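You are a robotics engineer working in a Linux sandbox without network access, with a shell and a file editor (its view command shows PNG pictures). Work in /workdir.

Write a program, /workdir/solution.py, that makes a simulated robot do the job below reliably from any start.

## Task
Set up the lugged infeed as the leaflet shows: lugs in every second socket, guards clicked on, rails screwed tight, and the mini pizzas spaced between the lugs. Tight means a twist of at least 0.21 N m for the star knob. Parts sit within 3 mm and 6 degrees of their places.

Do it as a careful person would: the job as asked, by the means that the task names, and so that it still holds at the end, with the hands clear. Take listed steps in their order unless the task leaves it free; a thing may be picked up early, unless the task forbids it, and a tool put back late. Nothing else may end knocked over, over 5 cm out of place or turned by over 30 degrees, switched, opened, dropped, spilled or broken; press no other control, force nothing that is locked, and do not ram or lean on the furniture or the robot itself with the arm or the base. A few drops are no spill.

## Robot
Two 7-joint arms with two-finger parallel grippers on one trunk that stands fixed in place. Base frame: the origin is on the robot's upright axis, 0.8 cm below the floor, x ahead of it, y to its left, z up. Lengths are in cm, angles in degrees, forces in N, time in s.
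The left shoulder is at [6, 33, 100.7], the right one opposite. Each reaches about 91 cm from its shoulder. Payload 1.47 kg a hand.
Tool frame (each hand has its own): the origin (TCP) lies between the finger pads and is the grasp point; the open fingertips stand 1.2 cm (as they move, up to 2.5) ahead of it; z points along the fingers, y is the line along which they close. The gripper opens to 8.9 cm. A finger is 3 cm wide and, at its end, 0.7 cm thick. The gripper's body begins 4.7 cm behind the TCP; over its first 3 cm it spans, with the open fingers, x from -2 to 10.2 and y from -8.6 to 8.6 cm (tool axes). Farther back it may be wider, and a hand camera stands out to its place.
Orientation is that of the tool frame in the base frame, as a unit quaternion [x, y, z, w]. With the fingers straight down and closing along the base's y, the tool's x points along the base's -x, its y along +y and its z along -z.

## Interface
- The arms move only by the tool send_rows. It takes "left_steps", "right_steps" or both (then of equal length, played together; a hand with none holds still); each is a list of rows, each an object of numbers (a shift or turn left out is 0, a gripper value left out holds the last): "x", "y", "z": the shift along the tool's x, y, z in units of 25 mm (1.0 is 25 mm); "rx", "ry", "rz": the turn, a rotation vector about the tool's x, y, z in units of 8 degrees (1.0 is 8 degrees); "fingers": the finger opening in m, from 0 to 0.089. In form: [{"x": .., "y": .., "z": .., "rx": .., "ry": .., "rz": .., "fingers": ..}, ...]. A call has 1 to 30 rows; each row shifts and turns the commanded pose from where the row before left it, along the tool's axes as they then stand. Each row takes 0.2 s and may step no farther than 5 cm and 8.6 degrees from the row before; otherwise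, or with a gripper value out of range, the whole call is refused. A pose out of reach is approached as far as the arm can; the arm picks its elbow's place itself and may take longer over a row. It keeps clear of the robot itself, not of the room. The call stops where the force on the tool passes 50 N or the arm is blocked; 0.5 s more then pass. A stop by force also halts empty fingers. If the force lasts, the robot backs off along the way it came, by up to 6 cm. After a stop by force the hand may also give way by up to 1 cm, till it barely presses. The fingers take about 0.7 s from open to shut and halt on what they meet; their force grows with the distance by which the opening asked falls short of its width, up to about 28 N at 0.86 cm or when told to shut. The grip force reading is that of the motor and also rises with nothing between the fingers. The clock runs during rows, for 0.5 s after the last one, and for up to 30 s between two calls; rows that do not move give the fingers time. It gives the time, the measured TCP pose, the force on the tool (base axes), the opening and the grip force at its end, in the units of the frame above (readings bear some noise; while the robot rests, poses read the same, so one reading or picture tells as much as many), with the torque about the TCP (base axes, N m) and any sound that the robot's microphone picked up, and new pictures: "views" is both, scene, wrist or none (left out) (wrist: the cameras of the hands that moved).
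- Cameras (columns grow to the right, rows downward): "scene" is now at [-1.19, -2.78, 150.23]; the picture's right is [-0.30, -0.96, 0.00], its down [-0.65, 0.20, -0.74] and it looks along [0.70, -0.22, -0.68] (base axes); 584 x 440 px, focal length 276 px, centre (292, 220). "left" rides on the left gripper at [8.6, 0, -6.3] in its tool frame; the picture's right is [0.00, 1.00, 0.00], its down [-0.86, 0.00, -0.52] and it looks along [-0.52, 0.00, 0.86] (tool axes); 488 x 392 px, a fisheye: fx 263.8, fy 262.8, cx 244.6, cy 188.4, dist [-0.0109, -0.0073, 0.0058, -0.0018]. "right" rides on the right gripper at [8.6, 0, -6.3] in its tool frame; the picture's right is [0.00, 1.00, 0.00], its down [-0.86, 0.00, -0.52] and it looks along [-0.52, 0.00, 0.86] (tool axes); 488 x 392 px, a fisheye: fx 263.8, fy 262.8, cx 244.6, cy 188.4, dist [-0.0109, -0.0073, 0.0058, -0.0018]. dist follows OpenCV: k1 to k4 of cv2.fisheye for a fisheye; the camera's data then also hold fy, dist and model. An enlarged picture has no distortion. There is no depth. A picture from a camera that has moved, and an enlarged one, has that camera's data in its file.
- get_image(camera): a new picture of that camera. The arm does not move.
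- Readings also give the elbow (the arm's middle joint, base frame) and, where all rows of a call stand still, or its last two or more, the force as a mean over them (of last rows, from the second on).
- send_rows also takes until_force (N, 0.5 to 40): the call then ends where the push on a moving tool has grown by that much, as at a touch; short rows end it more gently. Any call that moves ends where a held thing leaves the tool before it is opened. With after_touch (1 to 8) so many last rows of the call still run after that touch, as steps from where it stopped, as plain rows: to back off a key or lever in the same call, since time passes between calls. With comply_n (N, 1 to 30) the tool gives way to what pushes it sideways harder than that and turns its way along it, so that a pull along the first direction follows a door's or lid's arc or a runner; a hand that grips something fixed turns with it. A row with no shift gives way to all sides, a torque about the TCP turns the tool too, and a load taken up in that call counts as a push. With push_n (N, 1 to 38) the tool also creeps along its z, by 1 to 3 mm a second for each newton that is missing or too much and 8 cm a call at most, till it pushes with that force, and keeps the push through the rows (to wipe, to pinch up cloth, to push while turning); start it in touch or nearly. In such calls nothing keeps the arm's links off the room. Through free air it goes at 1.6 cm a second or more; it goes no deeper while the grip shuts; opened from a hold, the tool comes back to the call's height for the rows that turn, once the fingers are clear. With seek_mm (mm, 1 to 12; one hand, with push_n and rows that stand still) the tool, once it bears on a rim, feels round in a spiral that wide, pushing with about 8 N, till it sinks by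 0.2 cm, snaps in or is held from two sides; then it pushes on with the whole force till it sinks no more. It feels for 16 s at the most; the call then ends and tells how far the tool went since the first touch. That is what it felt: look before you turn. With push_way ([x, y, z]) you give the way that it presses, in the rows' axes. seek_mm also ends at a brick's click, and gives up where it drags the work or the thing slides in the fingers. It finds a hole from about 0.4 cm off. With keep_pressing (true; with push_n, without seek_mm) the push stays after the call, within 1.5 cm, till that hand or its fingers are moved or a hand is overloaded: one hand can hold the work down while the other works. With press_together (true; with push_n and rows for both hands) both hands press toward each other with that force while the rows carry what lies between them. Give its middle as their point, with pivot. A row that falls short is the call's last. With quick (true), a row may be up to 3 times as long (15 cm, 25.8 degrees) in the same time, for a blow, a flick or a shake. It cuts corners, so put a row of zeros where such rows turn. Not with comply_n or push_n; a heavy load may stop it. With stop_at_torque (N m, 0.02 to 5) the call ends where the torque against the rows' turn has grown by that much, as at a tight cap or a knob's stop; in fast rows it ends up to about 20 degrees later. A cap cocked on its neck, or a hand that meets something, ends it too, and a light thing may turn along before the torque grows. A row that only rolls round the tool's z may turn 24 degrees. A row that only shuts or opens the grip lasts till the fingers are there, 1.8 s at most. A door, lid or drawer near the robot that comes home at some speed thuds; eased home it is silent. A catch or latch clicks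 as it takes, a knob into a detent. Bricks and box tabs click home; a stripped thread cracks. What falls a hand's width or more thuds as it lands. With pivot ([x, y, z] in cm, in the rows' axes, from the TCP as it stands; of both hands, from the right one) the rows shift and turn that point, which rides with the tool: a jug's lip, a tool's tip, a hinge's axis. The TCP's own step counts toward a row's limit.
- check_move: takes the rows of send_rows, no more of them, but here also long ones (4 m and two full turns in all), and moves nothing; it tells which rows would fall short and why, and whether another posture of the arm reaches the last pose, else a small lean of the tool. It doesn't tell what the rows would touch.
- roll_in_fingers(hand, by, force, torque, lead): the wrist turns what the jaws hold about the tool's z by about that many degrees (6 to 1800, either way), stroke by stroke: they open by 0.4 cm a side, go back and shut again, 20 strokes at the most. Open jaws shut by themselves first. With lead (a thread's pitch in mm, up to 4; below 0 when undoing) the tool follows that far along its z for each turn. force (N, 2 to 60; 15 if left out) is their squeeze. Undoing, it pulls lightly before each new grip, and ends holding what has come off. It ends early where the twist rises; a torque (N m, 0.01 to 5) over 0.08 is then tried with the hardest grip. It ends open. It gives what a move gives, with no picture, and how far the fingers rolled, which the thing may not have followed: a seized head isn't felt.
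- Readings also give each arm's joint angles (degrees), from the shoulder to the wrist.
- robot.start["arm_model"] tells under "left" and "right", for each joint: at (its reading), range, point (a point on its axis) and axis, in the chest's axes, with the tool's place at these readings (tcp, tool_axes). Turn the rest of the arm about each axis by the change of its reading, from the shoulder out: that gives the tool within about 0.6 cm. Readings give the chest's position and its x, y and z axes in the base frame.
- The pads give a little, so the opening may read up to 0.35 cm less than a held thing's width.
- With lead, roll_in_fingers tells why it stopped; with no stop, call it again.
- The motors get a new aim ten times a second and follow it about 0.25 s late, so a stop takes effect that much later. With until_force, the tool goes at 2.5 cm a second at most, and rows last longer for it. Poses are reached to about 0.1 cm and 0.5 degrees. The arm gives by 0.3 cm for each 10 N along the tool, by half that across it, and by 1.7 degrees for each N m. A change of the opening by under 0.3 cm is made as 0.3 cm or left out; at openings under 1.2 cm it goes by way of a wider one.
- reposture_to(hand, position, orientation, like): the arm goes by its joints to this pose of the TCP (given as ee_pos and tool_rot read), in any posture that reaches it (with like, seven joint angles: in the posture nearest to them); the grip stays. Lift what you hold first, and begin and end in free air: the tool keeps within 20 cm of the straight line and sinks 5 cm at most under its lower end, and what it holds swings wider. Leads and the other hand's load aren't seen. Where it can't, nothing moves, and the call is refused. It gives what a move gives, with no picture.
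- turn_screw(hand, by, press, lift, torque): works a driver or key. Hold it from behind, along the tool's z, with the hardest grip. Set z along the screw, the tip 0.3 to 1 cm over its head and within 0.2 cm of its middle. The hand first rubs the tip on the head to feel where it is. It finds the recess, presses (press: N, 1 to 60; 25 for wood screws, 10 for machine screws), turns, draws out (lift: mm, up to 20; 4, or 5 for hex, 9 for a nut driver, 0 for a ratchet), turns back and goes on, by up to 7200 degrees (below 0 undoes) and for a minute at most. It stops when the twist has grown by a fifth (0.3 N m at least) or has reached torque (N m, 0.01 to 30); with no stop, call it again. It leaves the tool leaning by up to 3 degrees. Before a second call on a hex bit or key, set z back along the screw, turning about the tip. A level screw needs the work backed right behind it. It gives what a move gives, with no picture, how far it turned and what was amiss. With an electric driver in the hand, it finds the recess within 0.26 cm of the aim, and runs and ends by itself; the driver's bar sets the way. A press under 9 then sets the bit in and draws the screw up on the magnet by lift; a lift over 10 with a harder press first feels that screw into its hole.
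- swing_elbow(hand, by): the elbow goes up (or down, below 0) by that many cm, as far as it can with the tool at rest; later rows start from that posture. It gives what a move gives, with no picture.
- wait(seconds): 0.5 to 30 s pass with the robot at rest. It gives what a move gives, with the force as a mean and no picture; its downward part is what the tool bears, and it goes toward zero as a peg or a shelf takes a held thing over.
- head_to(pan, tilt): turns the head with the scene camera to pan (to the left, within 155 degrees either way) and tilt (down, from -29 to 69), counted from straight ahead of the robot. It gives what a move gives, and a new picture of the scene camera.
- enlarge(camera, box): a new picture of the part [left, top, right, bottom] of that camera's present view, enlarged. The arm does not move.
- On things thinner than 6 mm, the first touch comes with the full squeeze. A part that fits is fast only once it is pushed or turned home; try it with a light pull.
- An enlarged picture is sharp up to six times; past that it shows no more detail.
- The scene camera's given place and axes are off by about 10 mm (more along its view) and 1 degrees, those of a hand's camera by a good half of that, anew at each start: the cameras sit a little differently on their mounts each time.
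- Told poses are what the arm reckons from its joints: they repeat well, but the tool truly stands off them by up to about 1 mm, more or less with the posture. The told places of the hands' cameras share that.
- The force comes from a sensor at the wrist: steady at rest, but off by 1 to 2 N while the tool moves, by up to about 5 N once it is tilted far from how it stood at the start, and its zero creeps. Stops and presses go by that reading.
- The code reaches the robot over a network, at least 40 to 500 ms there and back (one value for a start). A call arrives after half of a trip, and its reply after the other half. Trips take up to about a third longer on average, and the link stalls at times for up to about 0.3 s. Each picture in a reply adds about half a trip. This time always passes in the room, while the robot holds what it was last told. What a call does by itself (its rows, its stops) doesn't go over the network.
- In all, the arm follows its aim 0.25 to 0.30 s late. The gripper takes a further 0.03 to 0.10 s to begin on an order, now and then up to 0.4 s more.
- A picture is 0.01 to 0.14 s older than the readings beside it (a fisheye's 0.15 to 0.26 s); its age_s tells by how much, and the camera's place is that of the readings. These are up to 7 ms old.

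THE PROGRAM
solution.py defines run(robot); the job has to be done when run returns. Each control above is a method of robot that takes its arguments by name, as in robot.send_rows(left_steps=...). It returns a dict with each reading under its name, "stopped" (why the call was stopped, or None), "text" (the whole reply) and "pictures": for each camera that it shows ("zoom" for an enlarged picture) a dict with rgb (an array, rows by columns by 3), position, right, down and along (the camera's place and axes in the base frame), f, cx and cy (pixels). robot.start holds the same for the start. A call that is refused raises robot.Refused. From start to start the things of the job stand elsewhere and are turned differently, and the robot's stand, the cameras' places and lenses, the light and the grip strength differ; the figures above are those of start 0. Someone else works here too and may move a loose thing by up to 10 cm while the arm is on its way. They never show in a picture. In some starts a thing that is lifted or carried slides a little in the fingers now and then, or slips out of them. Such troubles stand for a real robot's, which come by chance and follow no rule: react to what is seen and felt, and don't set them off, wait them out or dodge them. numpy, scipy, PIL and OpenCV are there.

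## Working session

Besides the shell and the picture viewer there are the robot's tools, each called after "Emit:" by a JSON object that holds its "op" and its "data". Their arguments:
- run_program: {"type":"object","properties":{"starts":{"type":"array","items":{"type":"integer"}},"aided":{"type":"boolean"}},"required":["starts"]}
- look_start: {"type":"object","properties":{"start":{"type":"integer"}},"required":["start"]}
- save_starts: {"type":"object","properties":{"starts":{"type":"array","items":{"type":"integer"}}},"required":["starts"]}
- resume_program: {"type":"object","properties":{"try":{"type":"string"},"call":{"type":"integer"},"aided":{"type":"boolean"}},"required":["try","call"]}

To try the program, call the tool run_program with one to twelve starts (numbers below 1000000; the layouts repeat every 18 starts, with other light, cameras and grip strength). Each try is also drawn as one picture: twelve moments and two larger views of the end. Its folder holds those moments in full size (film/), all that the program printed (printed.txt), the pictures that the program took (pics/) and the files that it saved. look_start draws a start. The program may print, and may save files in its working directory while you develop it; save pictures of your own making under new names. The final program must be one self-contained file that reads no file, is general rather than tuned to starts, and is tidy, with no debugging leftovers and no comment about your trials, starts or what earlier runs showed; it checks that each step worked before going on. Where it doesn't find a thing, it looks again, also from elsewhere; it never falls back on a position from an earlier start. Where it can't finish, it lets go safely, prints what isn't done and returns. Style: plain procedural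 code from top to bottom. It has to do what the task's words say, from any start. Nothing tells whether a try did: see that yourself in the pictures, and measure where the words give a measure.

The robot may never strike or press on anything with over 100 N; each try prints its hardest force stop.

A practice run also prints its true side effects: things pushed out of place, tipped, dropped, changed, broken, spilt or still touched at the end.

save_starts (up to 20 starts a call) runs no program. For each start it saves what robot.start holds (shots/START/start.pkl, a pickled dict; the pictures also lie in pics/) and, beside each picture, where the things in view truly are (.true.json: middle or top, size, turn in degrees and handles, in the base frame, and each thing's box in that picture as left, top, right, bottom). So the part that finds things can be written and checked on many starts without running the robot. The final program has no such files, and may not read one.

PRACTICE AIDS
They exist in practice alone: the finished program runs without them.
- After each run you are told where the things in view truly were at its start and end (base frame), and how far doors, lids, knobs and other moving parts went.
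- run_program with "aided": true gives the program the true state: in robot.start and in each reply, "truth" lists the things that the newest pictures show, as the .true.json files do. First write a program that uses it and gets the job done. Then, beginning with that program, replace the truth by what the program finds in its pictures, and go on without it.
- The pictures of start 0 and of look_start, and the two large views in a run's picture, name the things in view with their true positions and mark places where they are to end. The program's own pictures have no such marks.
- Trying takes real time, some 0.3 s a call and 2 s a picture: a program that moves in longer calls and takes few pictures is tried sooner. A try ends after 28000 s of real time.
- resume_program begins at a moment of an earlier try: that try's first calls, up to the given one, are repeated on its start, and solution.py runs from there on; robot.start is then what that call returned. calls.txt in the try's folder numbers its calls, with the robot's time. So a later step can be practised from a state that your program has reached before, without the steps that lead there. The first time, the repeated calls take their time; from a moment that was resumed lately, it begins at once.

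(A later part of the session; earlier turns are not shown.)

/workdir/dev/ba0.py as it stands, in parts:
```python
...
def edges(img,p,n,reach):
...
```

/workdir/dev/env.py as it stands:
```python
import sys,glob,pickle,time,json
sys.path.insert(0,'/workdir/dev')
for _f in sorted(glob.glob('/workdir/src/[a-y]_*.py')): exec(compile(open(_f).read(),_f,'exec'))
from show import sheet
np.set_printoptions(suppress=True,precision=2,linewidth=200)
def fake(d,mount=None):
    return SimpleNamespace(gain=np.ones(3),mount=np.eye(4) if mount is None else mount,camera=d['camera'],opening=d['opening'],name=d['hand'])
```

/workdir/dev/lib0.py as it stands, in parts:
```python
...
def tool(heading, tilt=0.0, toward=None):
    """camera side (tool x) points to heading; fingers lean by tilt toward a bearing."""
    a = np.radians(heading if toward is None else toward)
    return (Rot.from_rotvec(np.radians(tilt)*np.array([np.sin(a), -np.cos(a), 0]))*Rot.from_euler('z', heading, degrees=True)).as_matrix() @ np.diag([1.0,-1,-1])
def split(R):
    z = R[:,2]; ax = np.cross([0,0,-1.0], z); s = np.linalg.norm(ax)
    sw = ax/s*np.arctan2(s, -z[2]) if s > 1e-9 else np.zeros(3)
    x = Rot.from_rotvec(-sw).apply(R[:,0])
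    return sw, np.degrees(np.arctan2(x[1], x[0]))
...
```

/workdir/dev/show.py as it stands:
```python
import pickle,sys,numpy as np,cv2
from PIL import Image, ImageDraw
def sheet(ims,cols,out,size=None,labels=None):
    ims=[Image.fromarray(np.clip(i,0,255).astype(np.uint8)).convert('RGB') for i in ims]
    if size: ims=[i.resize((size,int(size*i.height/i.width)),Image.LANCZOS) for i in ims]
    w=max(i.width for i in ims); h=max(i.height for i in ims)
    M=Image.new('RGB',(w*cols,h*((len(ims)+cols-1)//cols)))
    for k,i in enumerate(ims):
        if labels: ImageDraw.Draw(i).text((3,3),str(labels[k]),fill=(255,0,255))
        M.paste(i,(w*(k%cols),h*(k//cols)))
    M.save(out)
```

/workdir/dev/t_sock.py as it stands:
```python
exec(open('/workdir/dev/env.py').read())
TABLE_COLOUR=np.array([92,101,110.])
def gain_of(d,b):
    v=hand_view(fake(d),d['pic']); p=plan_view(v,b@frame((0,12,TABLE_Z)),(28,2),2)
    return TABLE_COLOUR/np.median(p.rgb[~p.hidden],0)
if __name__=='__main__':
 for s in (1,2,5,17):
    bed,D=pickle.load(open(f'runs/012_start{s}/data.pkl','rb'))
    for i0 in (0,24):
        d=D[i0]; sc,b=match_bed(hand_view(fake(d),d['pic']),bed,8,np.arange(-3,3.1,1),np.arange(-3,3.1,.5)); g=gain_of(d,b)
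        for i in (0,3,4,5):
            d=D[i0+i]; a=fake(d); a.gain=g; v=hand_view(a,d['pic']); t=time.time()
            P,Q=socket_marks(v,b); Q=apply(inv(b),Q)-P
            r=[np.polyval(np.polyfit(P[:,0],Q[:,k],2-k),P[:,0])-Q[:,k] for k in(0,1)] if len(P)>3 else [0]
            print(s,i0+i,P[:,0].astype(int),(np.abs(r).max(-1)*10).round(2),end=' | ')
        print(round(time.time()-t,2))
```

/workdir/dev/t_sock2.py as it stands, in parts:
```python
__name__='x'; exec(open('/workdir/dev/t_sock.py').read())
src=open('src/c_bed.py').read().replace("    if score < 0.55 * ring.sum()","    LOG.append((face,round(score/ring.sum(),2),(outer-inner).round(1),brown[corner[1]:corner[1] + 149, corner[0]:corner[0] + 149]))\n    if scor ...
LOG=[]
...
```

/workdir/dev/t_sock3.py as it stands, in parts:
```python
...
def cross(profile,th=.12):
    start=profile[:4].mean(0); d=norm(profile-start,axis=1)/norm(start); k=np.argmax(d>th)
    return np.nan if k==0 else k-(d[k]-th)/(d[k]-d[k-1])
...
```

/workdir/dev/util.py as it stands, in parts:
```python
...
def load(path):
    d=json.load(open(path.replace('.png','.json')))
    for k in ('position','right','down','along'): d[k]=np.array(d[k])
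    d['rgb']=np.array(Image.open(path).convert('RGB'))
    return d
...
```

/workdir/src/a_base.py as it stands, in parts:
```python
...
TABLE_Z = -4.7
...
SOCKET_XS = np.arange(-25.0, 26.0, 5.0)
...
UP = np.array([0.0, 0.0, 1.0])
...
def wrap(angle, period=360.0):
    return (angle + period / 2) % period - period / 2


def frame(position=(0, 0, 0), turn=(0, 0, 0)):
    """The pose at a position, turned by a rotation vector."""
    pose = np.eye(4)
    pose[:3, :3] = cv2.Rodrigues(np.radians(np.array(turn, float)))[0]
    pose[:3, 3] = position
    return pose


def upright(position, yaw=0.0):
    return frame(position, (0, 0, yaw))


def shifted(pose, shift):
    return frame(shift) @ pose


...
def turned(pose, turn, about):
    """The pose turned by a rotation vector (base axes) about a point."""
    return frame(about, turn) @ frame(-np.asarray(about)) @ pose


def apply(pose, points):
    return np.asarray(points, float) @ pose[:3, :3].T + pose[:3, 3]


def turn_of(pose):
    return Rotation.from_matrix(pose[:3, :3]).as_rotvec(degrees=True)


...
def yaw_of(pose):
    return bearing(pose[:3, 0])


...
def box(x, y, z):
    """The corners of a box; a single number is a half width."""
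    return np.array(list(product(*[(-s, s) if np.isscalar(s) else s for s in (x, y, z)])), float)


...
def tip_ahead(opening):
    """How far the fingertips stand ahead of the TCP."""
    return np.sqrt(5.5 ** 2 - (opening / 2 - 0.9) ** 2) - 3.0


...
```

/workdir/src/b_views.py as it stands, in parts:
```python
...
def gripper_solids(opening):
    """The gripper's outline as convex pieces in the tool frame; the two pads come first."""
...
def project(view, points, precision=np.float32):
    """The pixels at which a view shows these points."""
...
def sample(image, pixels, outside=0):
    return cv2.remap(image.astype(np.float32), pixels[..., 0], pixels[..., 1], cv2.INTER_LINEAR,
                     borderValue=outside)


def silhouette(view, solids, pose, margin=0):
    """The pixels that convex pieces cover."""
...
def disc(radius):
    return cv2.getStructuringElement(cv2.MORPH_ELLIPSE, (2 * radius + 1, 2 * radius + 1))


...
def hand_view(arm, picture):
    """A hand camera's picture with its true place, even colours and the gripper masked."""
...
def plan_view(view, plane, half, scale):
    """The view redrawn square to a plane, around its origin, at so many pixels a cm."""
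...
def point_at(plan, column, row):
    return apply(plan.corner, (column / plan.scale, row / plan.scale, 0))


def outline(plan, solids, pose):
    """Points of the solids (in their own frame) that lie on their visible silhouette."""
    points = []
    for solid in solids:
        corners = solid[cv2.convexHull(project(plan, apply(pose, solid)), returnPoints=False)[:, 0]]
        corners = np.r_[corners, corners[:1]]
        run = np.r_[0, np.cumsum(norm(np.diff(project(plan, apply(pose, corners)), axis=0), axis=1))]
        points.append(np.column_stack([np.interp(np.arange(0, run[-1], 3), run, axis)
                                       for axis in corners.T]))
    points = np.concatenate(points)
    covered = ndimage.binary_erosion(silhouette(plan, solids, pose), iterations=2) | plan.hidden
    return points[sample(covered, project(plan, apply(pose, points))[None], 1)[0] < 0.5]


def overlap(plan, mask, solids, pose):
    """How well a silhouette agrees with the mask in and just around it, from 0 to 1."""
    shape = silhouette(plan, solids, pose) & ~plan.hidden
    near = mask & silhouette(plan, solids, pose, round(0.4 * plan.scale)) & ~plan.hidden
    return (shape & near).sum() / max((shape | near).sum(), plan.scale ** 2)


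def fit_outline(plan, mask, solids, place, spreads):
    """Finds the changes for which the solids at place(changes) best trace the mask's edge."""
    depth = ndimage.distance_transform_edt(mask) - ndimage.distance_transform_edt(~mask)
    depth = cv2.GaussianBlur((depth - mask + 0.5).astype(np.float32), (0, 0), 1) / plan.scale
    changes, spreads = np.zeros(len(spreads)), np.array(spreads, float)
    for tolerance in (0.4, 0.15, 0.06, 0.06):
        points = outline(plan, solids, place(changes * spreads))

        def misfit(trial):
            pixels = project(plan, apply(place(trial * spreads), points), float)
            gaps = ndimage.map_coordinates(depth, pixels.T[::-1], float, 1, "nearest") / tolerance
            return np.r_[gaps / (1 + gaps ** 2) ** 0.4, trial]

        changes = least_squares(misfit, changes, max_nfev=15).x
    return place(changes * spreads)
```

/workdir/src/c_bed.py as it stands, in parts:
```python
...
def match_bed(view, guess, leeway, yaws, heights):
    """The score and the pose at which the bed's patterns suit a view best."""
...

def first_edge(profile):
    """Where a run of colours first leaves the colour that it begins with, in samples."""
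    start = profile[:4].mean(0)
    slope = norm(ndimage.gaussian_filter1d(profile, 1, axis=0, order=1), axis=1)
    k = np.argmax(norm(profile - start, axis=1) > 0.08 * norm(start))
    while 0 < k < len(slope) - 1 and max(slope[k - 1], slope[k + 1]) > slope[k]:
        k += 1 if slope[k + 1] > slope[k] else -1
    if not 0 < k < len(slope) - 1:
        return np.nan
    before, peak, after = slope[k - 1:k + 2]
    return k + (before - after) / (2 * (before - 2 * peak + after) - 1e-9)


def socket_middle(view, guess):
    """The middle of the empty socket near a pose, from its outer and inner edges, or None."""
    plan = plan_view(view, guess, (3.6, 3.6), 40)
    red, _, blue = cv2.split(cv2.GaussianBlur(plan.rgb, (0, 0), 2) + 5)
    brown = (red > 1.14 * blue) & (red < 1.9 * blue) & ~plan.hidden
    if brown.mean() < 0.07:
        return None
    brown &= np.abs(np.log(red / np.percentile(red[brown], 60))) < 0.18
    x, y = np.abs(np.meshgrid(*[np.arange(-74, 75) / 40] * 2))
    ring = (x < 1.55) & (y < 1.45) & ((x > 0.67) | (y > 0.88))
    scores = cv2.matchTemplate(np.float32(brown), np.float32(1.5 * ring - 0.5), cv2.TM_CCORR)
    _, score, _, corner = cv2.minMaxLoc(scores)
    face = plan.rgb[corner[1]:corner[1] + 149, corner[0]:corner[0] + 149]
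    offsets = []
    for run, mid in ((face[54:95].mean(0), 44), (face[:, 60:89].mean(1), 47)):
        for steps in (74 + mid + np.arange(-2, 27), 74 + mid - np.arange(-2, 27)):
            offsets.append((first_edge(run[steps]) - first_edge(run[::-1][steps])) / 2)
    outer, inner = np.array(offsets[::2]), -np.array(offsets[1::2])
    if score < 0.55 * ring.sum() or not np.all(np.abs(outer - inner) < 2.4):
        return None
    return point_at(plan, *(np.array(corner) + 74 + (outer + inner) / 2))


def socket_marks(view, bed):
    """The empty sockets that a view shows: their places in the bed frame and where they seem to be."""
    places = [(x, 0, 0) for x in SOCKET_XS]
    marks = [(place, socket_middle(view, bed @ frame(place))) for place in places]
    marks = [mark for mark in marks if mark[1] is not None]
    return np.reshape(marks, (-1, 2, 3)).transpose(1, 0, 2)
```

```bash
cd /workdir && python3 - <<'E'
s=open('src/c_bed.py').read()
i=s.index('def first_edge')
s=s[:i]+'''def socket_middle(view, guess):
    """The middle of the empty socket's brown top near a pose, or None."""
    plan = plan_view(view, guess, (3.8, 3.8), 30)
    red, _, blue = cv2.split(cv2.GaussianBlur(plan.rgb, (0, 0), 1.2) + 5)
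    brown = (red > 1.1 * blue) & (red < 1.9 * blue) & ~plan.hidden
    if brown.mean() < 0.06:
        return None
    brown &= np.abs(np.log(red / np.percentile(red[brown], 60))) < 0.16
    x, y = np.abs(np.meshgrid(*[np.arange(-55, 56) / 30] * 2))
    ring = (x < 1.55) & (y < 1.45) & ((x > 0.67) | (y > 0.88))
    scores = cv2.matchTemplate(np.float32(brown), np.float32(1.5 * ring - 0.5), cv2.TM_CCORR)
    scores = cv2.GaussianBlur(scores, (0, 0), 2) / ring.sum()
    _, score, _, (column, row) = cv2.minMaxLoc(scores)
    if score < 0.62 or plan.hidden[row:row + 111, column:column + 111].any():
        return None
    row, column = ndimage.center_of_mass(np.maximum(scores - 0.95 * score, 0))
    return point_at(plan, column + 55, row + 55)


def socket_marks(view, bed):
    """The empty sockets in a view: their places in the bed frame, and where they seem to be."""
    marks = [((x, 0, 0), socket_middle(view, bed @ frame((x, 0, 0)))) for x in SOCKET_XS]
    marks = [mark for mark in marks if mark[1] is not None]
    return np.reshape(marks, (-1, 2, 3)).transpose(1, 0, 2)


def adjust(arm, sightings):
    """Solves for the camera's mount and the bed's pose; gives the usual misfit in cm."""
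    def unpack(values):
        return frame(values[:3], values[3:6]), arm.bed @ upright(values[6:9], values[9])

    def misses(values):
        mount, bed = unpack(values)
        found = []
        for (view, places, marks), sag in zip(sightings, values[10:].reshape(-1, 3)):
            rays = apply(inv(view.pose), marks)
            expected = apply(inv(view.told @ mount), apply(bed, places) + sag)
            found.append(np.cross(expected, rays / norm(rays, axis=1, keepdims=True)))
        return np.concatenate(found)

    spreads = np.r_[[0.6] * 6, [20] * 4, [0.035] * 3 * len(sightings)]
    values = least_squares(lambda v: np.r_[misses(v).ravel() / 0.025, v / spreads],
                           np.zeros(len(spreads)), loss="soft_l1", f_scale=2, x_scale=0.1).x
    misfit = np.median(norm(misses(values), axis=1))
    arm.mount, arm.bed = unpack(values)
    return misfit
'''
open('src/c_bed.py','w').write(s)
E
cat > dev/t_cal.py <<'E'
__name__='x'; exec(open('/workdir/dev/t_sock.py').read())
CAL={}
ims=[]
for s in (1,2,5,17):
    bed,D=pickle.load(open(f'runs/012_start{s}/data.pkl','rb'))
    for i0 in (0,24):
        d=D[i0]; a=fake(d); sc,a.bed=match_bed(hand_view(a,d['pic']),bed,8,np.arange(-3,3.1,1),np.arange(-3,3.1,.5)); a.gain=gain_of(d,a.bed); S=[]
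        for i in (0,3,4,5):
            v=hand_view(a,D[i0+i]['pic']); P,Q=socket_marks(v,a.bed); S.append((v,P,Q)); m=adjust(a,S)
        print(s,a.name,[len(x[1]) for x in S],round(m,3),a.mount[:3,3],turn_of(a.mount),'bed',a.bed[:3,3],round(yaw_of(a.bed),2),'vs truth',apply(inv(bed),a.bed[:3,3]))
        CAL[s,i0]=a
        for i in (1,2):
            v=hand_view(a,D[i0+i]['pic']); P,Q=socket_marks(v,a.bed)
            if len(P): r=apply(inv(a.bed),Q)-P; print('    wide',len(P),r.mean(0)[:2],r.std(0)[:2],end='')
        for i in (7,13,19):
            d=D[i0+i]; a.opening=d['opening']; v=hand_view(a,d['pic']); v.hidden[:]=False
            tip=tip_ahead(a.opening); plan=plan_view(v,v.tool@frame((0,0,tip),(180,0,0)),(3.5,a.opening/2+2),40)
            mask=cv2.GaussianBlur(plan.rgb,(0,0),1).mean(2)<52; sol=gripper_solids(a.opening)[:4]
            F=fit_outline(plan,mask,sol,lambda c:v.tool@frame(c),(.3,.3,.3)); print('    fingers',a.opening,apply(inv(v.tool),F[:3,3]),end='')
            if s in(1,2) and i0==0:
                im=plan.rgb*1.5
                for p in project(plan,apply(F,outline(plan,sol,F))): im[int(round(p[1])),int(round(p[0]))]=(255,0,0)
                ims.append(im.transpose(1,0,2)[::-1])
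        print()
pickle.dump(CAL,open('dev/cal.pkl','wb')); sheet(ims,3,'/tmp/m.png')
E
python3 dev/t_cal.py
```

```text
1 left [10, 5, 4, 4] 0.012 [-0.42 -0.45 -0.41] [ 0.82  0.03 -0.02] bed [66.89 -5.79 78.44] -91.09 vs truth [0.04 0.18 0.14]
    wide 5 [-0.09 -0.21] [0.01 0.01]    wide 8 [ 0.09 -0.06] [0.04 0.01]    fingers 2.6 [-0.45 -0.04 -0.37]    fingers 7.12 [-0.31  0.07  0.14]    fingers 5.0 [ 0.15 -0.04 -0.26]
1 right [10, 5, 5, 4] 0.01 [-0.48  0.1  -0.61] [ 0.02  0.03 -0.02] bed [67.05 -5.85 78.31] -91.15 vs truth [0.09 0.34 0.01]
    wide 6 [-0.2   0.19] [0.02 0.02]    wide 9 [0.17 0.04] [0.06 0.03]    fingers 6.8 [ 0.08 -0.03 -0.26]    fingers 5.05 [ 0.09 -0.01 -0.26]    fingers 6.95 [ 0.12 -0.03 -0.27]
2 left [9, 4, 4, 5] 0.017 [-0.64  0.17  0.21] [-0.26 -0.39  0.25] bed [68.64 -0.39 77.81] -86.44 vs truth [ 0.05  0.14 -0.09]
    wide 5 [-0.02  0.17] [0.04 0.01]    wide 8 [-0.26  0.07] [0.04 0.02]    fingers 2.6 [-0.15  0.14 -0.85]    fingers 7.12 [-0.3   0.23  0.4 ]    fingers 5.0 [ 0.07  0.09 -0.12]
2 right [10, 5, 4, 4] 0.013 [-0.22 -0.01  0.38] [ 0.07  0.27 -0.09] bed [68.51 -0.27 77.92] -86.87 vs truth [-0.08  0.03  0.02]
    wide 5 [-0.02  0.02] [0.01 0.01]    wide 8 [0.   0.05] [0.02 0.02]    fingers 6.8 [ 0.07 -0.02 -0.24]    fingers 5.05 [-0.62 -0.31  0.9 ]    fingers 6.95 [ 0.07 -0.   -0.23]
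5 left [8, 5, 4, 5] 0.01 [-0.48  0.1  -1.1 ] [-0.    0.78 -0.07] bed [66.5   6.37 78.49] -88.4 vs truth [ 0.01 -0.23 -0.01]
    wide 6 [-0.03 -0.05] [0.02 0.02]    wide 9 [-0.01 -0.01] [0.02 0.02]    fingers 2.59 [-0.48 -0.02 -0.43]    fingers 6.98 [ 0.15 -0.01 -0.26]    fingers 5.0 [ 0.1   0.   -0.21]
5 right [10, 5, 5, 4] 0.011 [0.18 0.23 0.52] [ 0.04  0.37 -0.23] bed [66.71  6.33 78.5 ] -88.73 vs truth [ 0.05 -0.02 -0.  ]
    wide 5 [-0.01  0.2 ] [0.01 0.01]    wide 8 [0.1  0.07] [0.03 0.  ]    fingers 6.8 [ 0.07 -0.01 -0.17]    fingers 5.0 [-1.33 -0.01  0.57]    fingers 7.06 [ 0.05 -0.04 -0.11]
17 right [10, 5, 4, 5] 0.015 [-0.23  0.24 -0.48] [-0.08  0.17 -0.17] bed [ 50.8  -41.45  78.17] -132.13 vs truth [-0.01 -0.18  0.07]
    wide 5 [-0.02  0.02] [0.02 0.  ]    wide 8 [-0.09  0.04] [0.04 0.04]    fingers 2.56 [ 0.18 -0.01 -0.43]    fingers 6.94 [ 0.09  0.01 -0.2 ]    fingers 4.99 [ 0.14 -0.   -0.21]
17 right [10, 4, 4, 2] 0.016 [-0.16  0.33 -0.4 ] [ 0.19 -0.03 -0.06] bed [ 50.83 -41.45  78.09] -132.26 vs truth [-0.03 -0.16 -0.01]
    wide 5 [-0.02  0.06] [0.02 0.01]    wide 7 [-0.11  0.07] [0.06 0.03]    fingers 6.75 [-0.02  0.02 -0.11]    fingers 4.96 [-0.02  0.02 -0.15]    fingers 7.01 [ 0.04  0.02 -0.24]
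```

View /tmp/m.png

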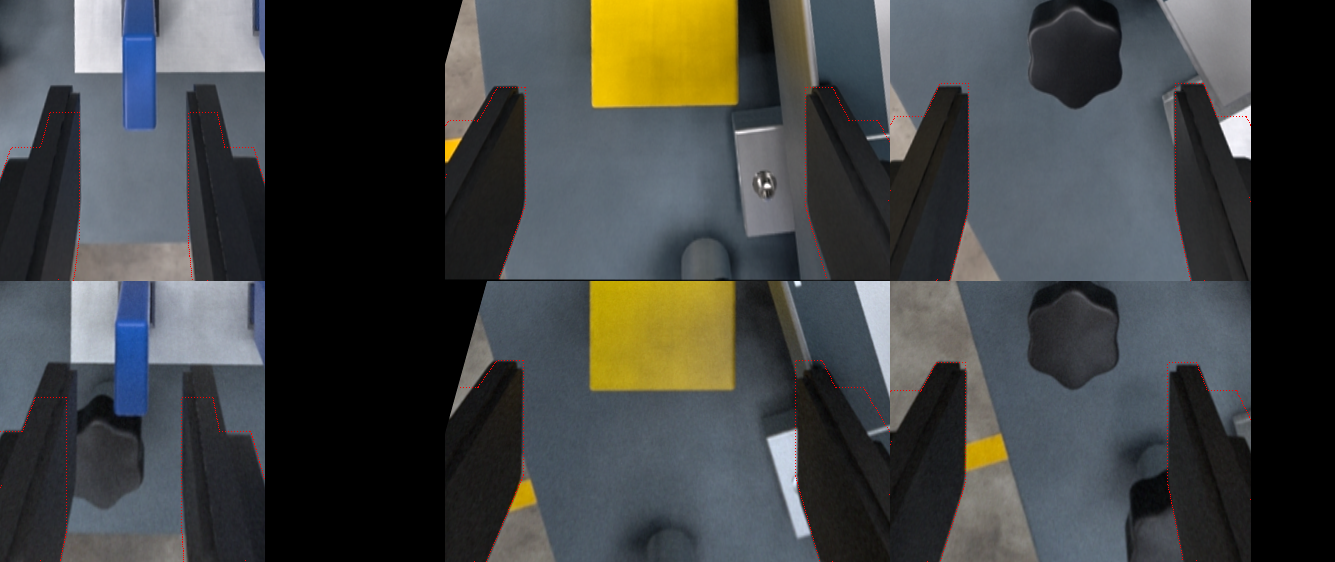

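```bash
cd /workdir && cat > src/d_parts.py <<'E'


# ---------------------------------------------------------------- finding the parts

def rings(*profile, middle=(0, 0)):
    """Points on a round body, given as pairs of radius and height."""
    angles = np.radians(np.arange(0, 360, 15))
    return np.array([(middle[0] + radius * np.cos(a), middle[1] + radius * np.sin(a), z)
                     for radius, z in profile for a in angles])


def channels(plan):
    return cv2.split(cv2.GaussianBlur(plan.rgb, (0, 0), max(0.6, 0.04 * plan.scale)) + 5)


def blue_pixels(plan):
    red, green, blue = channels(plan)
    return (blue > 1.65 * red) & (blue > 1.33 * green)


def yellow_pixels(plan):
    red, green, blue = channels(plan)
    return (green > 1.45 * blue) & (green > blue + 45) & (red > 0.98 * green) & (red < 1.35 * green)


def green_pixels(plan):
    red, green, blue = channels(plan)
    return (green > 1.27 * red) & (green > 1.12 * blue) & (blue > 0.95 * red)


def baked_pixels(plan):
    red, _, blue = channels(plan)
    warm = cv2.morphologyEx(np.uint8(red > 1.42 * blue), cv2.MORPH_CLOSE, disc(round(0.3 * plan.scale)))
    return ndimage.binary_fill_holes(warm)


def black_pixels(plan):
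    _, _, blue = channels(plan)
    around = cv2.morphologyEx(blue, cv2.MORPH_CLOSE, np.ones((2 * round(2.3 * plan.scale) + 1,) * 2))
    dark = cv2.morphologyEx(np.uint8(blue < 0.78 * around), cv2.MORPH_OPEN, disc(round(0.3 * plan.scale)))
    return ndimage.binary_fill_holes(dark)


LOBES = np.concatenate([rings((0.6, 1.4), (0.6, 2.65), middle=(x, 0)) for x in (-1.05, 1.05)])
LUG = SimpleNamespace(name="lug", pixels=blue_pixels, symmetry=180, level=TABLE_Z + 0.6,
                      solids=[box(0.5, 1.4, (1.4, 4.58))])
GUARD = SimpleNamespace(name="guard", pixels=yellow_pixels, symmetry=180, level=TABLE_Z,
                        solids=[box(2.0, 2.5, (0, 2.0))])
RAIL = SimpleNamespace(name="rail", pixels=green_pixels, symmetry=360, level=TABLE_Z,
                       solids=[box(22.0, (-0.2, 0.6), (0, 1.5))])
KNOB = SimpleNamespace(name="knob", pixels=black_pixels, symmetry=60, level=TABLE_Z,
                       solids=[apply(upright((0, 0, 0), yaw), LOBES) for yaw in (0, 60, 120)])
PIZZA = SimpleNamespace(name="pizza", pixels=baked_pixels, symmetry=15, level=TABLE_Z + 0.8,
                        solids=[rings((2.5, 0), (2.7, 0.7), (2.55, 1.3), (2.2, 1.65))])
KINDS = (LUG, GUARD, RAIL, KNOB, PIZZA)


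def bounds(kind):
    points = np.concatenate(kind.solids)
    return points.min(0), points.max(0)


def measure(view, kind, guess, spreads=(1, 1, 20)):
    """Refines the place and the turn of a resting part; gives the fit's quality and the pose."""
    low, high = bounds(kind)
    middle = apply(guess, (low + high) / 2)
    half = np.maximum(high - low, high[2] - low[2])[:2] / 2 + 2.5
    plan = plan_view(view, upright(middle, yaw_of(guess)), half, 12 if kind is RAIL else 20)
    mask = kind.pixels(plan)
    pose = fit_outline(plan, mask, kind.solids, lambda change: shifted(
        turned(guess, change[2] * UP, middle), (change[0], change[1], 0)), spreads)
    seen = 1 - plan.hidden[silhouette(plan, kind.solids, guess)].mean()
    return overlap(plan, mask, kind.solids, pose) * min(1, seen + 0.1), pose


def spot(view, bed, kind):
    """The parts of a kind that a view shows."""
    low, high = bounds(kind)
    middle = (low + high) / 2
    below = np.r_[view.pose[:2, 3], bed[2, 3] + kind.level + middle[2]]
    plan = plan_view(view, upright(below), [1.3 * (view.pose[2, 3] - below[2])] * 2, 6)
    labels, count = ndimage.label(kind.pixels(plan) & ~plan.hidden)
    found = []
    for label in range(1, count + 1):
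        pixels = np.argwhere(labels == label)[:, ::-1]
        if not 0.5 < len(pixels) / plan.scale ** 2 / np.prod((high - low)[:2]) < (4 if kind in (LUG, RAIL) else 2):
            continue
        centre, (width, depth), angle = cv2.minAreaRect(np.float32(pixels))
        angle += 90 * ((width > depth) != (kind is RAIL))
        yaws = (0, 30) if kind is KNOB else (angle, yaw_of(bed)) if kind is LUG else (angle,)
        found.append(max((measure(view, kind, upright(point_at(plan, *centre), yaw) @ frame(-middle))
                          for yaw in yaws), key=lambda result: result[0]))
    return found
E
cat > dev/t_parts.py <<'E'
exec(open('/workdir/dev/env.py').read())
CAL=pickle.load(open('dev/cal.pkl','rb'))
def draw(v,kind,P,sc=20,h=3.8):
    lo,hi=bounds(kind); plan=plan_view(v,upright(apply(P,(lo+hi)/2+((20,0,0) if kind is RAIL else 0)),yaw_of(P)),(h,h),sc); im=plan.rgb*1.3; m=kind.pixels(plan)
    im[m&~ndimage.binary_erosion(m)]=(0,255,255); im[plan.hidden]*=.5
    for p in project(plan,apply(P,outline(plan,kind.solids,P))): im[min(len(im)-1,int(round(p[1]))),min(len(im)-1,int(round(p[0])))]=(255,0,0)
    return im[::-1]
if __name__=='__main__':
  kind=[k for k in KINDS if k.name==sys.argv[1]][0]; ims=[];lab=[]
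  for s in (1,2,5,17):
    bed,D=pickle.load(open(f'runs/012_start{s}/data.pkl','rb')); T=[t for d in D[:6]+D[24:30] for t in d['truth'] if kind.name in t['name']]
    for i,d in enumerate(D):
        if d['tag'] not in ('wide',kind.name+'0',kind.name+'1'): continue
        a=CAL[s,i//24*24]; a.opening=d['opening']; v=hand_view(a,d['pic'])
        F=sorted(spot(v,a.bed,kind),key=lambda r:r[0])
        for q,P in (F if len(F)<3 or kind is KNOB else [F[0],F[-1]]):
            t=min(T,key=lambda t:norm(t['centre'][:2]-P[:2,3])); e=(P[:2,3]-t['centre'][:2])
            ims.append(draw(v,kind,P)); lab.append(f"{s}/{i} {q:.2f}\n{e.round(2) if norm(e)<3 else ''} {wrap(yaw_of(P)-t['yaw'],kind.symmetry):.0f}")
  sheet(ims,12,'/tmp/m.png',None,lab)
E
time python3 dev/t_parts.py knob
```

```text
real	0m34.493s
user	0m34.023s
sys	0m0.353s
```

View /tmp/m.png

```text
read_image /tmp/m.png failed: ret.returncode=1, ret.stderr=b'convert: the picture is 1836x4590 pixels; each side may be at most 4096\n'
```

```bash
cd /workdir && sed -i 's/        F=sorted(spot(v,a.bed,kind),key=lambda r:r\[0\])/        F=sorted([r for r in spot(v,a.bed,kind) if r[0]>float(sys.argv[2])],key=lambda r:r[0])/; s/sheet(ims,12,.\/tmp\/m.png.,None,lab)/sheet(ims,14,"\/tmp\/m.png",130,lab)/' dev/t_parts.py && python3 dev/t_parts.py knob 0.72
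```

```text
(no output)
```

View /tmp/m.png

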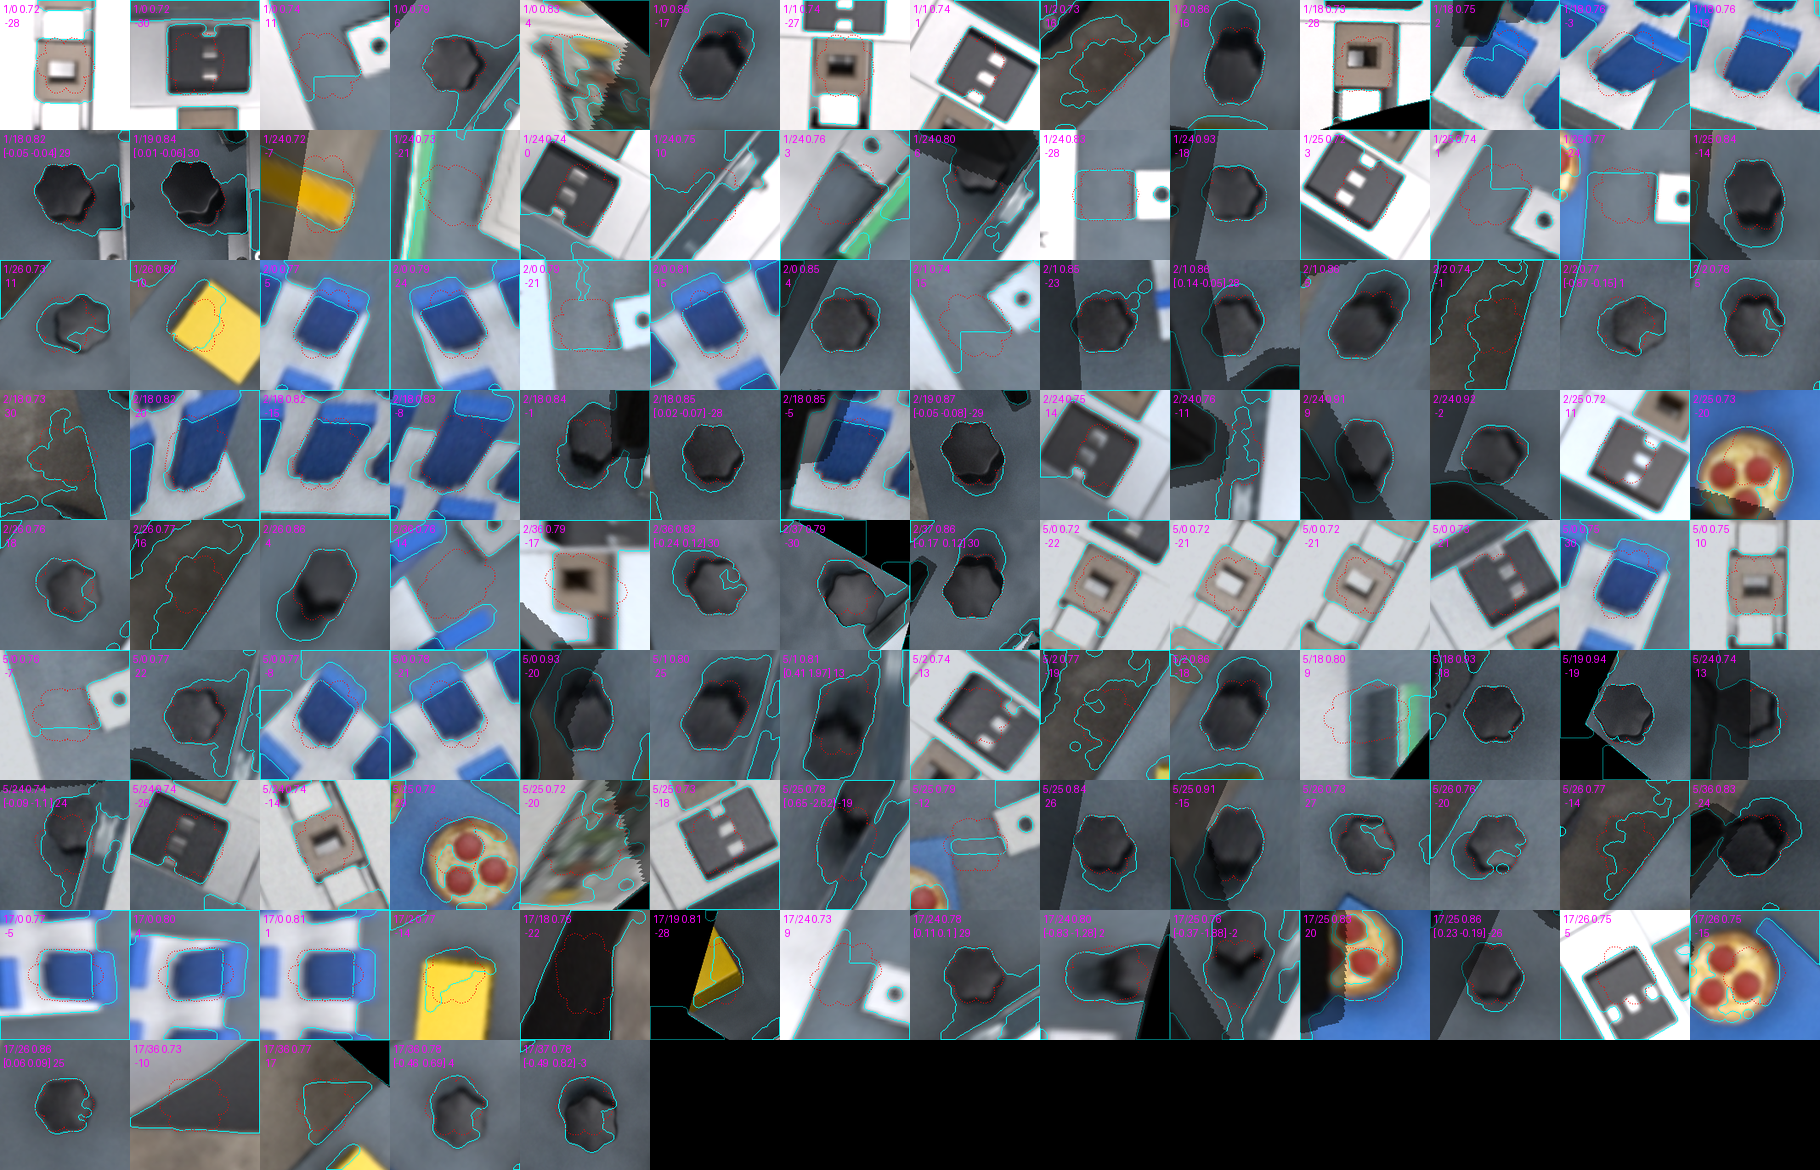

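```bash
cd /workdir && python3 - <<'E'
s=open('src/d_parts.py').read()
i=s.index('def black_pixels'); j=s.index('LOBES =')
s=s[:i]+'''def black_pixels(plan):
    red, green, blue = cv2.split(cv2.GaussianBlur(plan.rgb, (0, 0), max(0.6, 0.08 * plan.scale)))
    grey = (red > 0.88 * blue + 2.5) & (red < 1.13 * blue + 4) & (green < 1.13 * blue + 4)
    dark = (grey & (blue < 110)) | (red + blue < 60)
    dark = cv2.morphologyEx(np.uint8(dark), cv2.MORPH_CLOSE, disc(round(0.1 * plan.scale)))
    return cv2.morphologyEx(dark, cv2.MORPH_OPEN, disc(round(0.45 * plan.scale))) > 0


def pixels_of(kind, plan):
    """The pixels with a kind's colour, their edge set midway between the colours on its sides."""
    mask = kind.pixels(plan)
    cores = [cv2.erode(np.float32(side), disc(round(0.16 * plan.scale))) for side in (mask, ~mask)]
    rgb, gaps = cv2.merge(channels(plan)), []
    for core in cores:
        local = cv2.GaussianBlur(np.dstack([rgb * core[..., None], core]), (0, 0), 0.16 * plan.scale)
        gaps.append(norm(rgb - local[..., :3] / (local[..., 3:] + 1e-6), axis=2))
    return (cores[0] > 0) | ((cores[1] == 0) & (gaps[0] < gaps[1]))


'''+s[j:]
s=s.replace("    mask = kind.pixels(plan)\n    pose = fit","    mask = pixels_of(kind, plan)\n    pose = fit")
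s=s.replace("[1.3 * (view.pose","[1.1 * (view.pose")
open('src/d_parts.py','w').write(s)
E
sed -i 's/m=kind.pixels(plan)/m=pixels_of(kind,plan)/' dev/t_parts.py; python3 dev/t_parts.py knob 0.65
```

```text
(no output)
```

View /tmp/m.png

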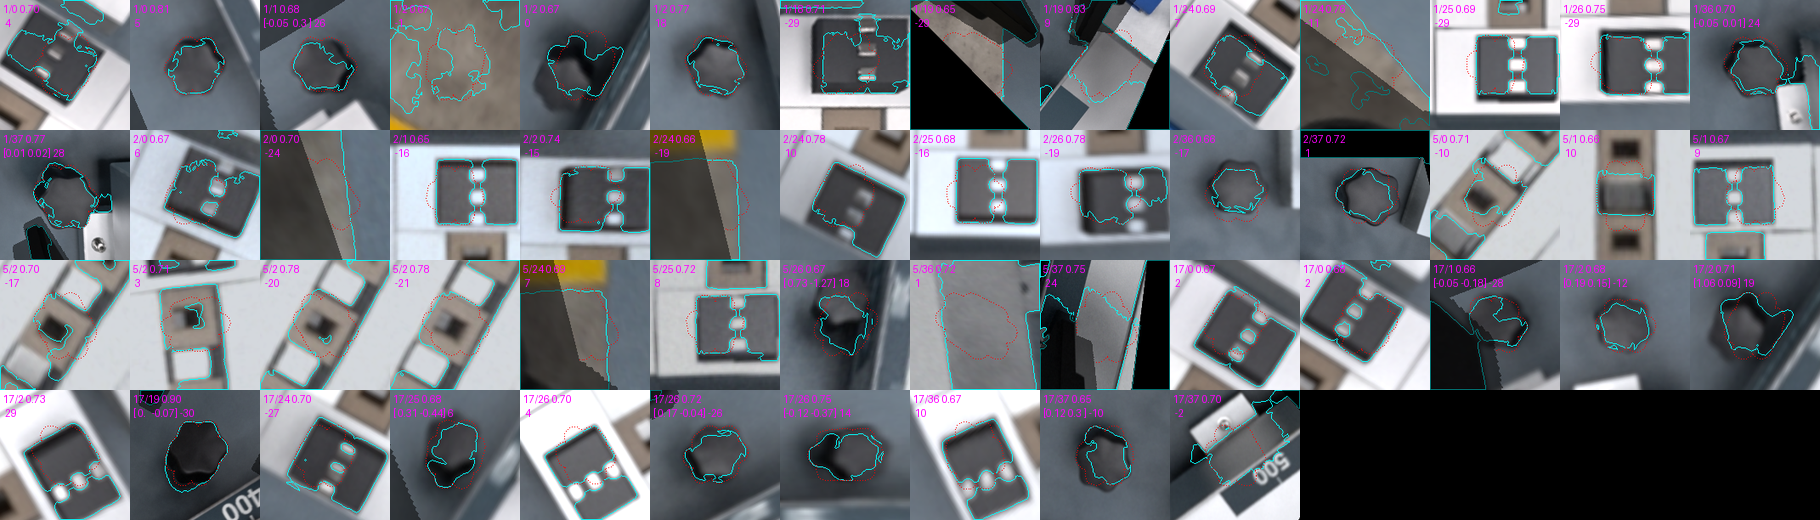

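```bash
cd /workdir && python3 - <<'E'
s=open('src/b_views.py').read()
i=s.index('def outline(')
s=s[:i]+'''def outline(plan, solids, pose):
    """Points of the solids (in their own frame) on their visible silhouette, with its normals."""
    points, normals = [], []
    for solid in solids:
        corners = solid[cv2.convexHull(project(plan, apply(pose, solid)), returnPoints=False)[:, 0]]
        corners = np.r_[corners, corners[:1]]
        sides = np.diff(project(plan, apply(pose, corners)), axis=0)
        run = np.r_[0, np.cumsum(norm(sides, axis=1))]
        steps = np.arange(0, run[-1], 0.12 * plan.scale)
        sides = sides[np.searchsorted(run, steps, "right") - 1]
        points.append(np.column_stack([np.interp(steps, run, axis) for axis in corners.T]))
        normals.append(sides[:, ::-1] * np.float32((1, -1)) / norm(sides, axis=1, keepdims=True))
    points, normals = np.concatenate(points), np.concatenate(normals)
    beyond = project(plan, apply(pose, points)) + 2 * normals
    free = sample(silhouette(plan, solids, pose) | plan.hidden, beyond[None], 1)[0] < 0.5
    return points[free], normals[free]


def edges_near(plan, field, pixels, normals, reach):
    """How far along each normal the field falls most steeply, in cm; NaN where it hardly does."""
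    steps = np.arange(-round(reach * plan.scale) - 1, round(reach * plan.scale) + 2, dtype=np.float32)
    inner, outer = (sample(field, pixels[:, None] + (steps[:, None] + side) * normals[:, None])
                    for side in (-0.08 * plan.scale, 0.08 * plan.scale))
    before, fall, after = ((inner - outer)[:, k:len(steps) - 2 + k] for k in range(3))
    merit = ((fall > before) & (fall >= after) & (fall > 1)) * np.abs(fall) ** 0.5
    best = np.arange(len(pixels)), (merit / (1 + (steps[1:-1] / steps[-1]) ** 2)).argmax(1)
    gaps = steps[1:-1] + (before - after) / np.minimum(2 * (before - 2 * fall + after), -1e-6)
    return np.where(merit[best] > 0, gaps[best] / plan.scale, np.nan)


def fit_outline(plan, field, solids, place, spreads):
    """Finds the changes for which the solids at place(changes) lie on the field's edges.

    Gives the share of the outline that does so, and the pose.
    """
    changes, spreads = np.zeros(len(spreads)), np.array(spreads, float)
    for reach in (0.8, 0.5, 0.3, 0.2, 0.15):
        points, normals = outline(plan, solids, place(changes * spreads))
        if len(points) < 6:
            return 0.0, place(changes * spreads)
        pixels = project(plan, apply(place(changes * spreads), points))
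        gaps = np.nan_to_num(edges_near(plan, field, pixels, normals, reach), nan=1e3)

        def misfit(trial):
            moved = project(plan, apply(place(trial * spreads), points), float) - pixels
            misses = (gaps - (moved * normals).sum(1) / plan.scale) / (0.6 * reach)
            return np.r_[misses / np.hypot(1, misses), 0.5 * trial]

        result = least_squares(misfit, changes, method="lm", max_nfev=40)
        changes = result.x
    return np.mean(np.abs(result.fun[:len(points)]) < 0.75), place(changes * spreads)
'''
open('src/b_views.py','w').write(s)
s=open('src/d_parts.py').read()
i=s.index('def channels'); j=s.index('LOBES =')
s=s[:i]+'''def channels(plan):
    return cv2.split(cv2.GaussianBlur(plan.rgb, (0, 0), max(0.6, 0.04 * plan.scale)) + 5)


def blueness(red, green, blue):
    """Like the four that follow: a field that falls at the part's edge, and the part's pixels."""
    return (blue - 1.1 * red) / 10, (blue > 1.65 * red) & (blue > 1.33 * green)


def yellowness(red, green, blue):
    yellow = (green > 1.45 * blue) & (green > blue + 45) & (np.abs(red / green - 1.16) < 0.19)
    return (green - blue) / 12, yellow


def greenness(red, green, blue):
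    return (green - red) / 7, (green > 1.27 * red) & (green > 1.12 * blue) & (blue > 0.95 * red)


def brownness(red, green, blue):
    return (red - blue) / 8, ndimage.binary_fill_holes(red > 1.42 * blue)


def blackness(red, green, blue):
    return -12 * np.log(green + blue + 20), (blue < 125) & (np.abs(np.log(red / blue) + 0.1) < 0.25)


def round_spots(plan, field, radius):
    """The pixels around which the field falls on all sides at about this radius."""
    slopes = [cv2.Sobel(field, -1, *order, scale=plan.scale / 8) for order in ((1, 0), (0, 1))]
    size = np.hypot(*slopes) + 4
    x, y = np.meshgrid(*[np.arange(-2.5 * plan.scale, 2.5 * plan.scale + 1) / plan.scale] * 2)
    distance = np.hypot(x, y) + 1e-6
    ring = np.exp(-((distance - radius) / 0.25) ** 2)
    return sum(cv2.filter2D(slope / size, -1, -way / distance * ring / ring.sum())
               for slope, way in zip(slopes, (x, y))) > 0.42


'''+s[j:]
for a,b in (('blue_pixels','blueness'),('yellow_pixels','yellowness'),('green_pixels','greenness'),('baked_pixels','brownness'),('black_pixels','blackness')): s=s.replace('pixels='+a,'colour='+b)
i=s.index('def measure')
s=s[:i]+'''def fit_part(plan, kind, place, spreads):
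    """The quality, from 0 to 1, and the pose of a part fitted to a plan view."""
    field, coloured = kind.colour(*channels(plan))
    share, pose = fit_outline(plan, field, kind.solids, place, spreads)
    shown = silhouette(plan, kind.solids, pose) & ~plan.hidden
    return share * min(1, 1.25 * coloured[shown].sum() / max(shown.sum(), plan.scale ** 2)), pose


def measure(view, kind, guess, spreads=(1, 1, 20)):
    """Refines the place and the turn of a resting part; gives the fit's quality and the pose."""
    low, high = bounds(kind)
    middle = apply(guess, (low + high) / 2)
    half = np.maximum(high - low, high[2] - low[2])[:2] / 2 + 2.5
    plan = plan_view(view, upright(middle, yaw_of(guess)), half, 12 if kind is RAIL else 24)
    if plan.hidden[silhouette(plan, kind.solids, guess)].mean() > 0.25:
        return 0.0, guess
    return fit_part(plan, kind, lambda change: shifted(
        turned(guess, change[2] * UP, middle), (change[0], change[1], 0)), spreads)


def spot(view, bed, kind):
    """The parts of a kind that a view shows."""
    low, high = bounds(kind)
    middle = (low + high) / 2
    below = np.r_[view.pose[:2, 3], bed[2, 3] + kind.level + middle[2]]
    plan = plan_view(view, upright(below), [1.1 * (view.pose[2, 3] - below[2])] * 2, 6)
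    field, coloured = kind.colour(*channels(plan))
    if kind is KNOB:
        coloured &= round_spots(plan, field, 1.6)
    labels, count = ndimage.label(coloured & ~plan.hidden)
    found = []
    for label in range(1, count + 1):
        pixels = np.argwhere(labels == label)[:, ::-1]
        if kind is not KNOB and not 0.5 < len(pixels) / plan.scale ** 2 / np.prod((high - low)[:2]) < 4:
            continue
        centre, (width, depth), angle = cv2.minAreaRect(np.float32(pixels))
        angle += 90 * ((width > depth) != (kind is RAIL))
        yaws = (0, 20, 40) if kind is KNOB else (angle, yaw_of(bed)) if kind is LUG else (angle,)
        found.append(max((measure(view, kind, upright(point_at(plan, *centre), yaw) @ frame(-middle))
                          for yaw in yaws), key=lambda result: result[0]))
    return found
'''
open('src/d_parts.py','w').write(s)
s=open('dev/t_parts.py').read()
s=s.replace("; m=pixels_of(kind,plan)","").replace("im[m&~ndimage.binary_erosion(m)]=(0,255,255); ","").replace("outline(plan,kind.solids,P)","outline(plan,kind.solids,P)[0]")
open('dev/t_parts.py','w').write(s)
E
time python3 dev/t_parts.py knob 0.3
```

```text
real	0m13.428s
user	0m13.258s
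sys	0m0.167s
```

View /tmp/m.png

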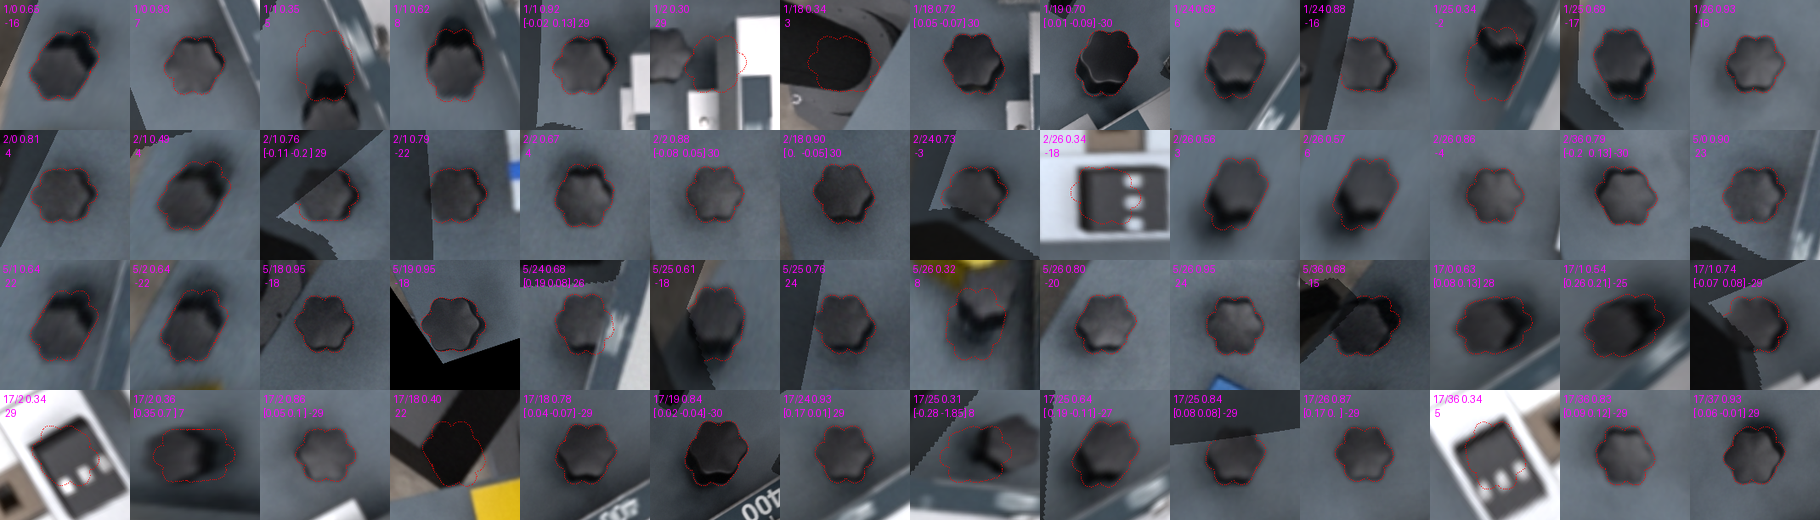

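```bash
cd /workdir && cat > dev/t_shape.py <<'E'
__name__='x'; exec(open('/workdir/dev/t_parts.py').read())
from scipy.optimize import minimize
def collect(kind):
    V=[]
    for s in (1,2,5,17):
        bed,D=pickle.load(open(f'runs/012_start{s}/data.pkl','rb'))
        for i,d in enumerate(D):
            if not d['tag'].startswith(kind.name) and d['tag']!='cal': continue
            if d['tag'].endswith('held') and (i%6!=3 or d['opening']>1): continue
            a=CAL[s,i//24*24]; a.opening=d['opening']; v=hand_view(a,d['pic'])
            for q,P in spot(v,a.bed,kind):
                if q>.6: 
                    lo,hi=bounds(kind); plan=plan_view(v,upright(apply(P,(lo+hi)/2)),(4.5,4.5),24); V.append([plan,kind.colour(*channels(plan))[0],P,v])
    return V[:24]
def cost(kind,V):
    out=[]
    for plan,f,P,v in V:
        p,n=outline(plan,kind.solids,P); g=np.nan_to_num(edges_near(plan,f,project(plan,apply(P,p)),n,.25),nan=.3); ok=np.abs(g)<.15
        sh=np.linalg.lstsq(n[ok],g[ok],rcond=None)[0]; out.append(np.mean(np.minimum(np.abs(g-n@sh),.12)))
    return np.mean(out)
def setknob(x):
    L=np.concatenate([rings((x[1]-x[2],x[3]),(x[1],x[3]+.25),(x[1],x[5]-.25),(x[1]-x[4],x[5]),middle=(c,0)) for c in(x[1]-x[0],x[0]-x[1])]); KNOB.solids=[apply(upright((0,0,0),y),L) for y in(0,60,120)]
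def setpizza(x): PIZZA.solids=[rings((x[0],0),(x[1],.5),(x[2],1),(x[3],1.4),(x[4],1.7))]
for kind,st,x in ((KNOB,lambda x:setknob([*x,2.7]),[1.65,.6,.05,1.4,.1]),(PIZZA,setpizza,[2.5,2.7,2.65,2.5,2.1])):
    V=collect(kind); print(len(V),cost(kind,V))
    r=minimize(lambda x:(st(x),cost(kind,V))[1],x,method='Nelder-Mead',options=dict(maxfev=200,initial_simplex=np.r_[[x],x+.08*np.eye(len(x))])); print(r.x,r.fun)
E
python3 dev/t_shape.py; for k in lug guard pizza rail; do python3 dev/t_parts.py $k 0.25; cp /tmp/m.png /tmp/m_$k.png; done; python3 - <<'E'
from PIL import Image
import numpy as np
Image.fromarray(np.concatenate([np.array(Image.open(f'/tmp/m_{k}.png')) for k in('lug','guard','pizza','rail')])).save('/tmp/m.png')
E
```

```text
18 0.04999396
[1.65 0.75 0.08 1.42 0.17] 0.027523580938577652
24 0.060168352
[2.64 2.71 2.7  2.56 2.08] 0.028012149035930634
```

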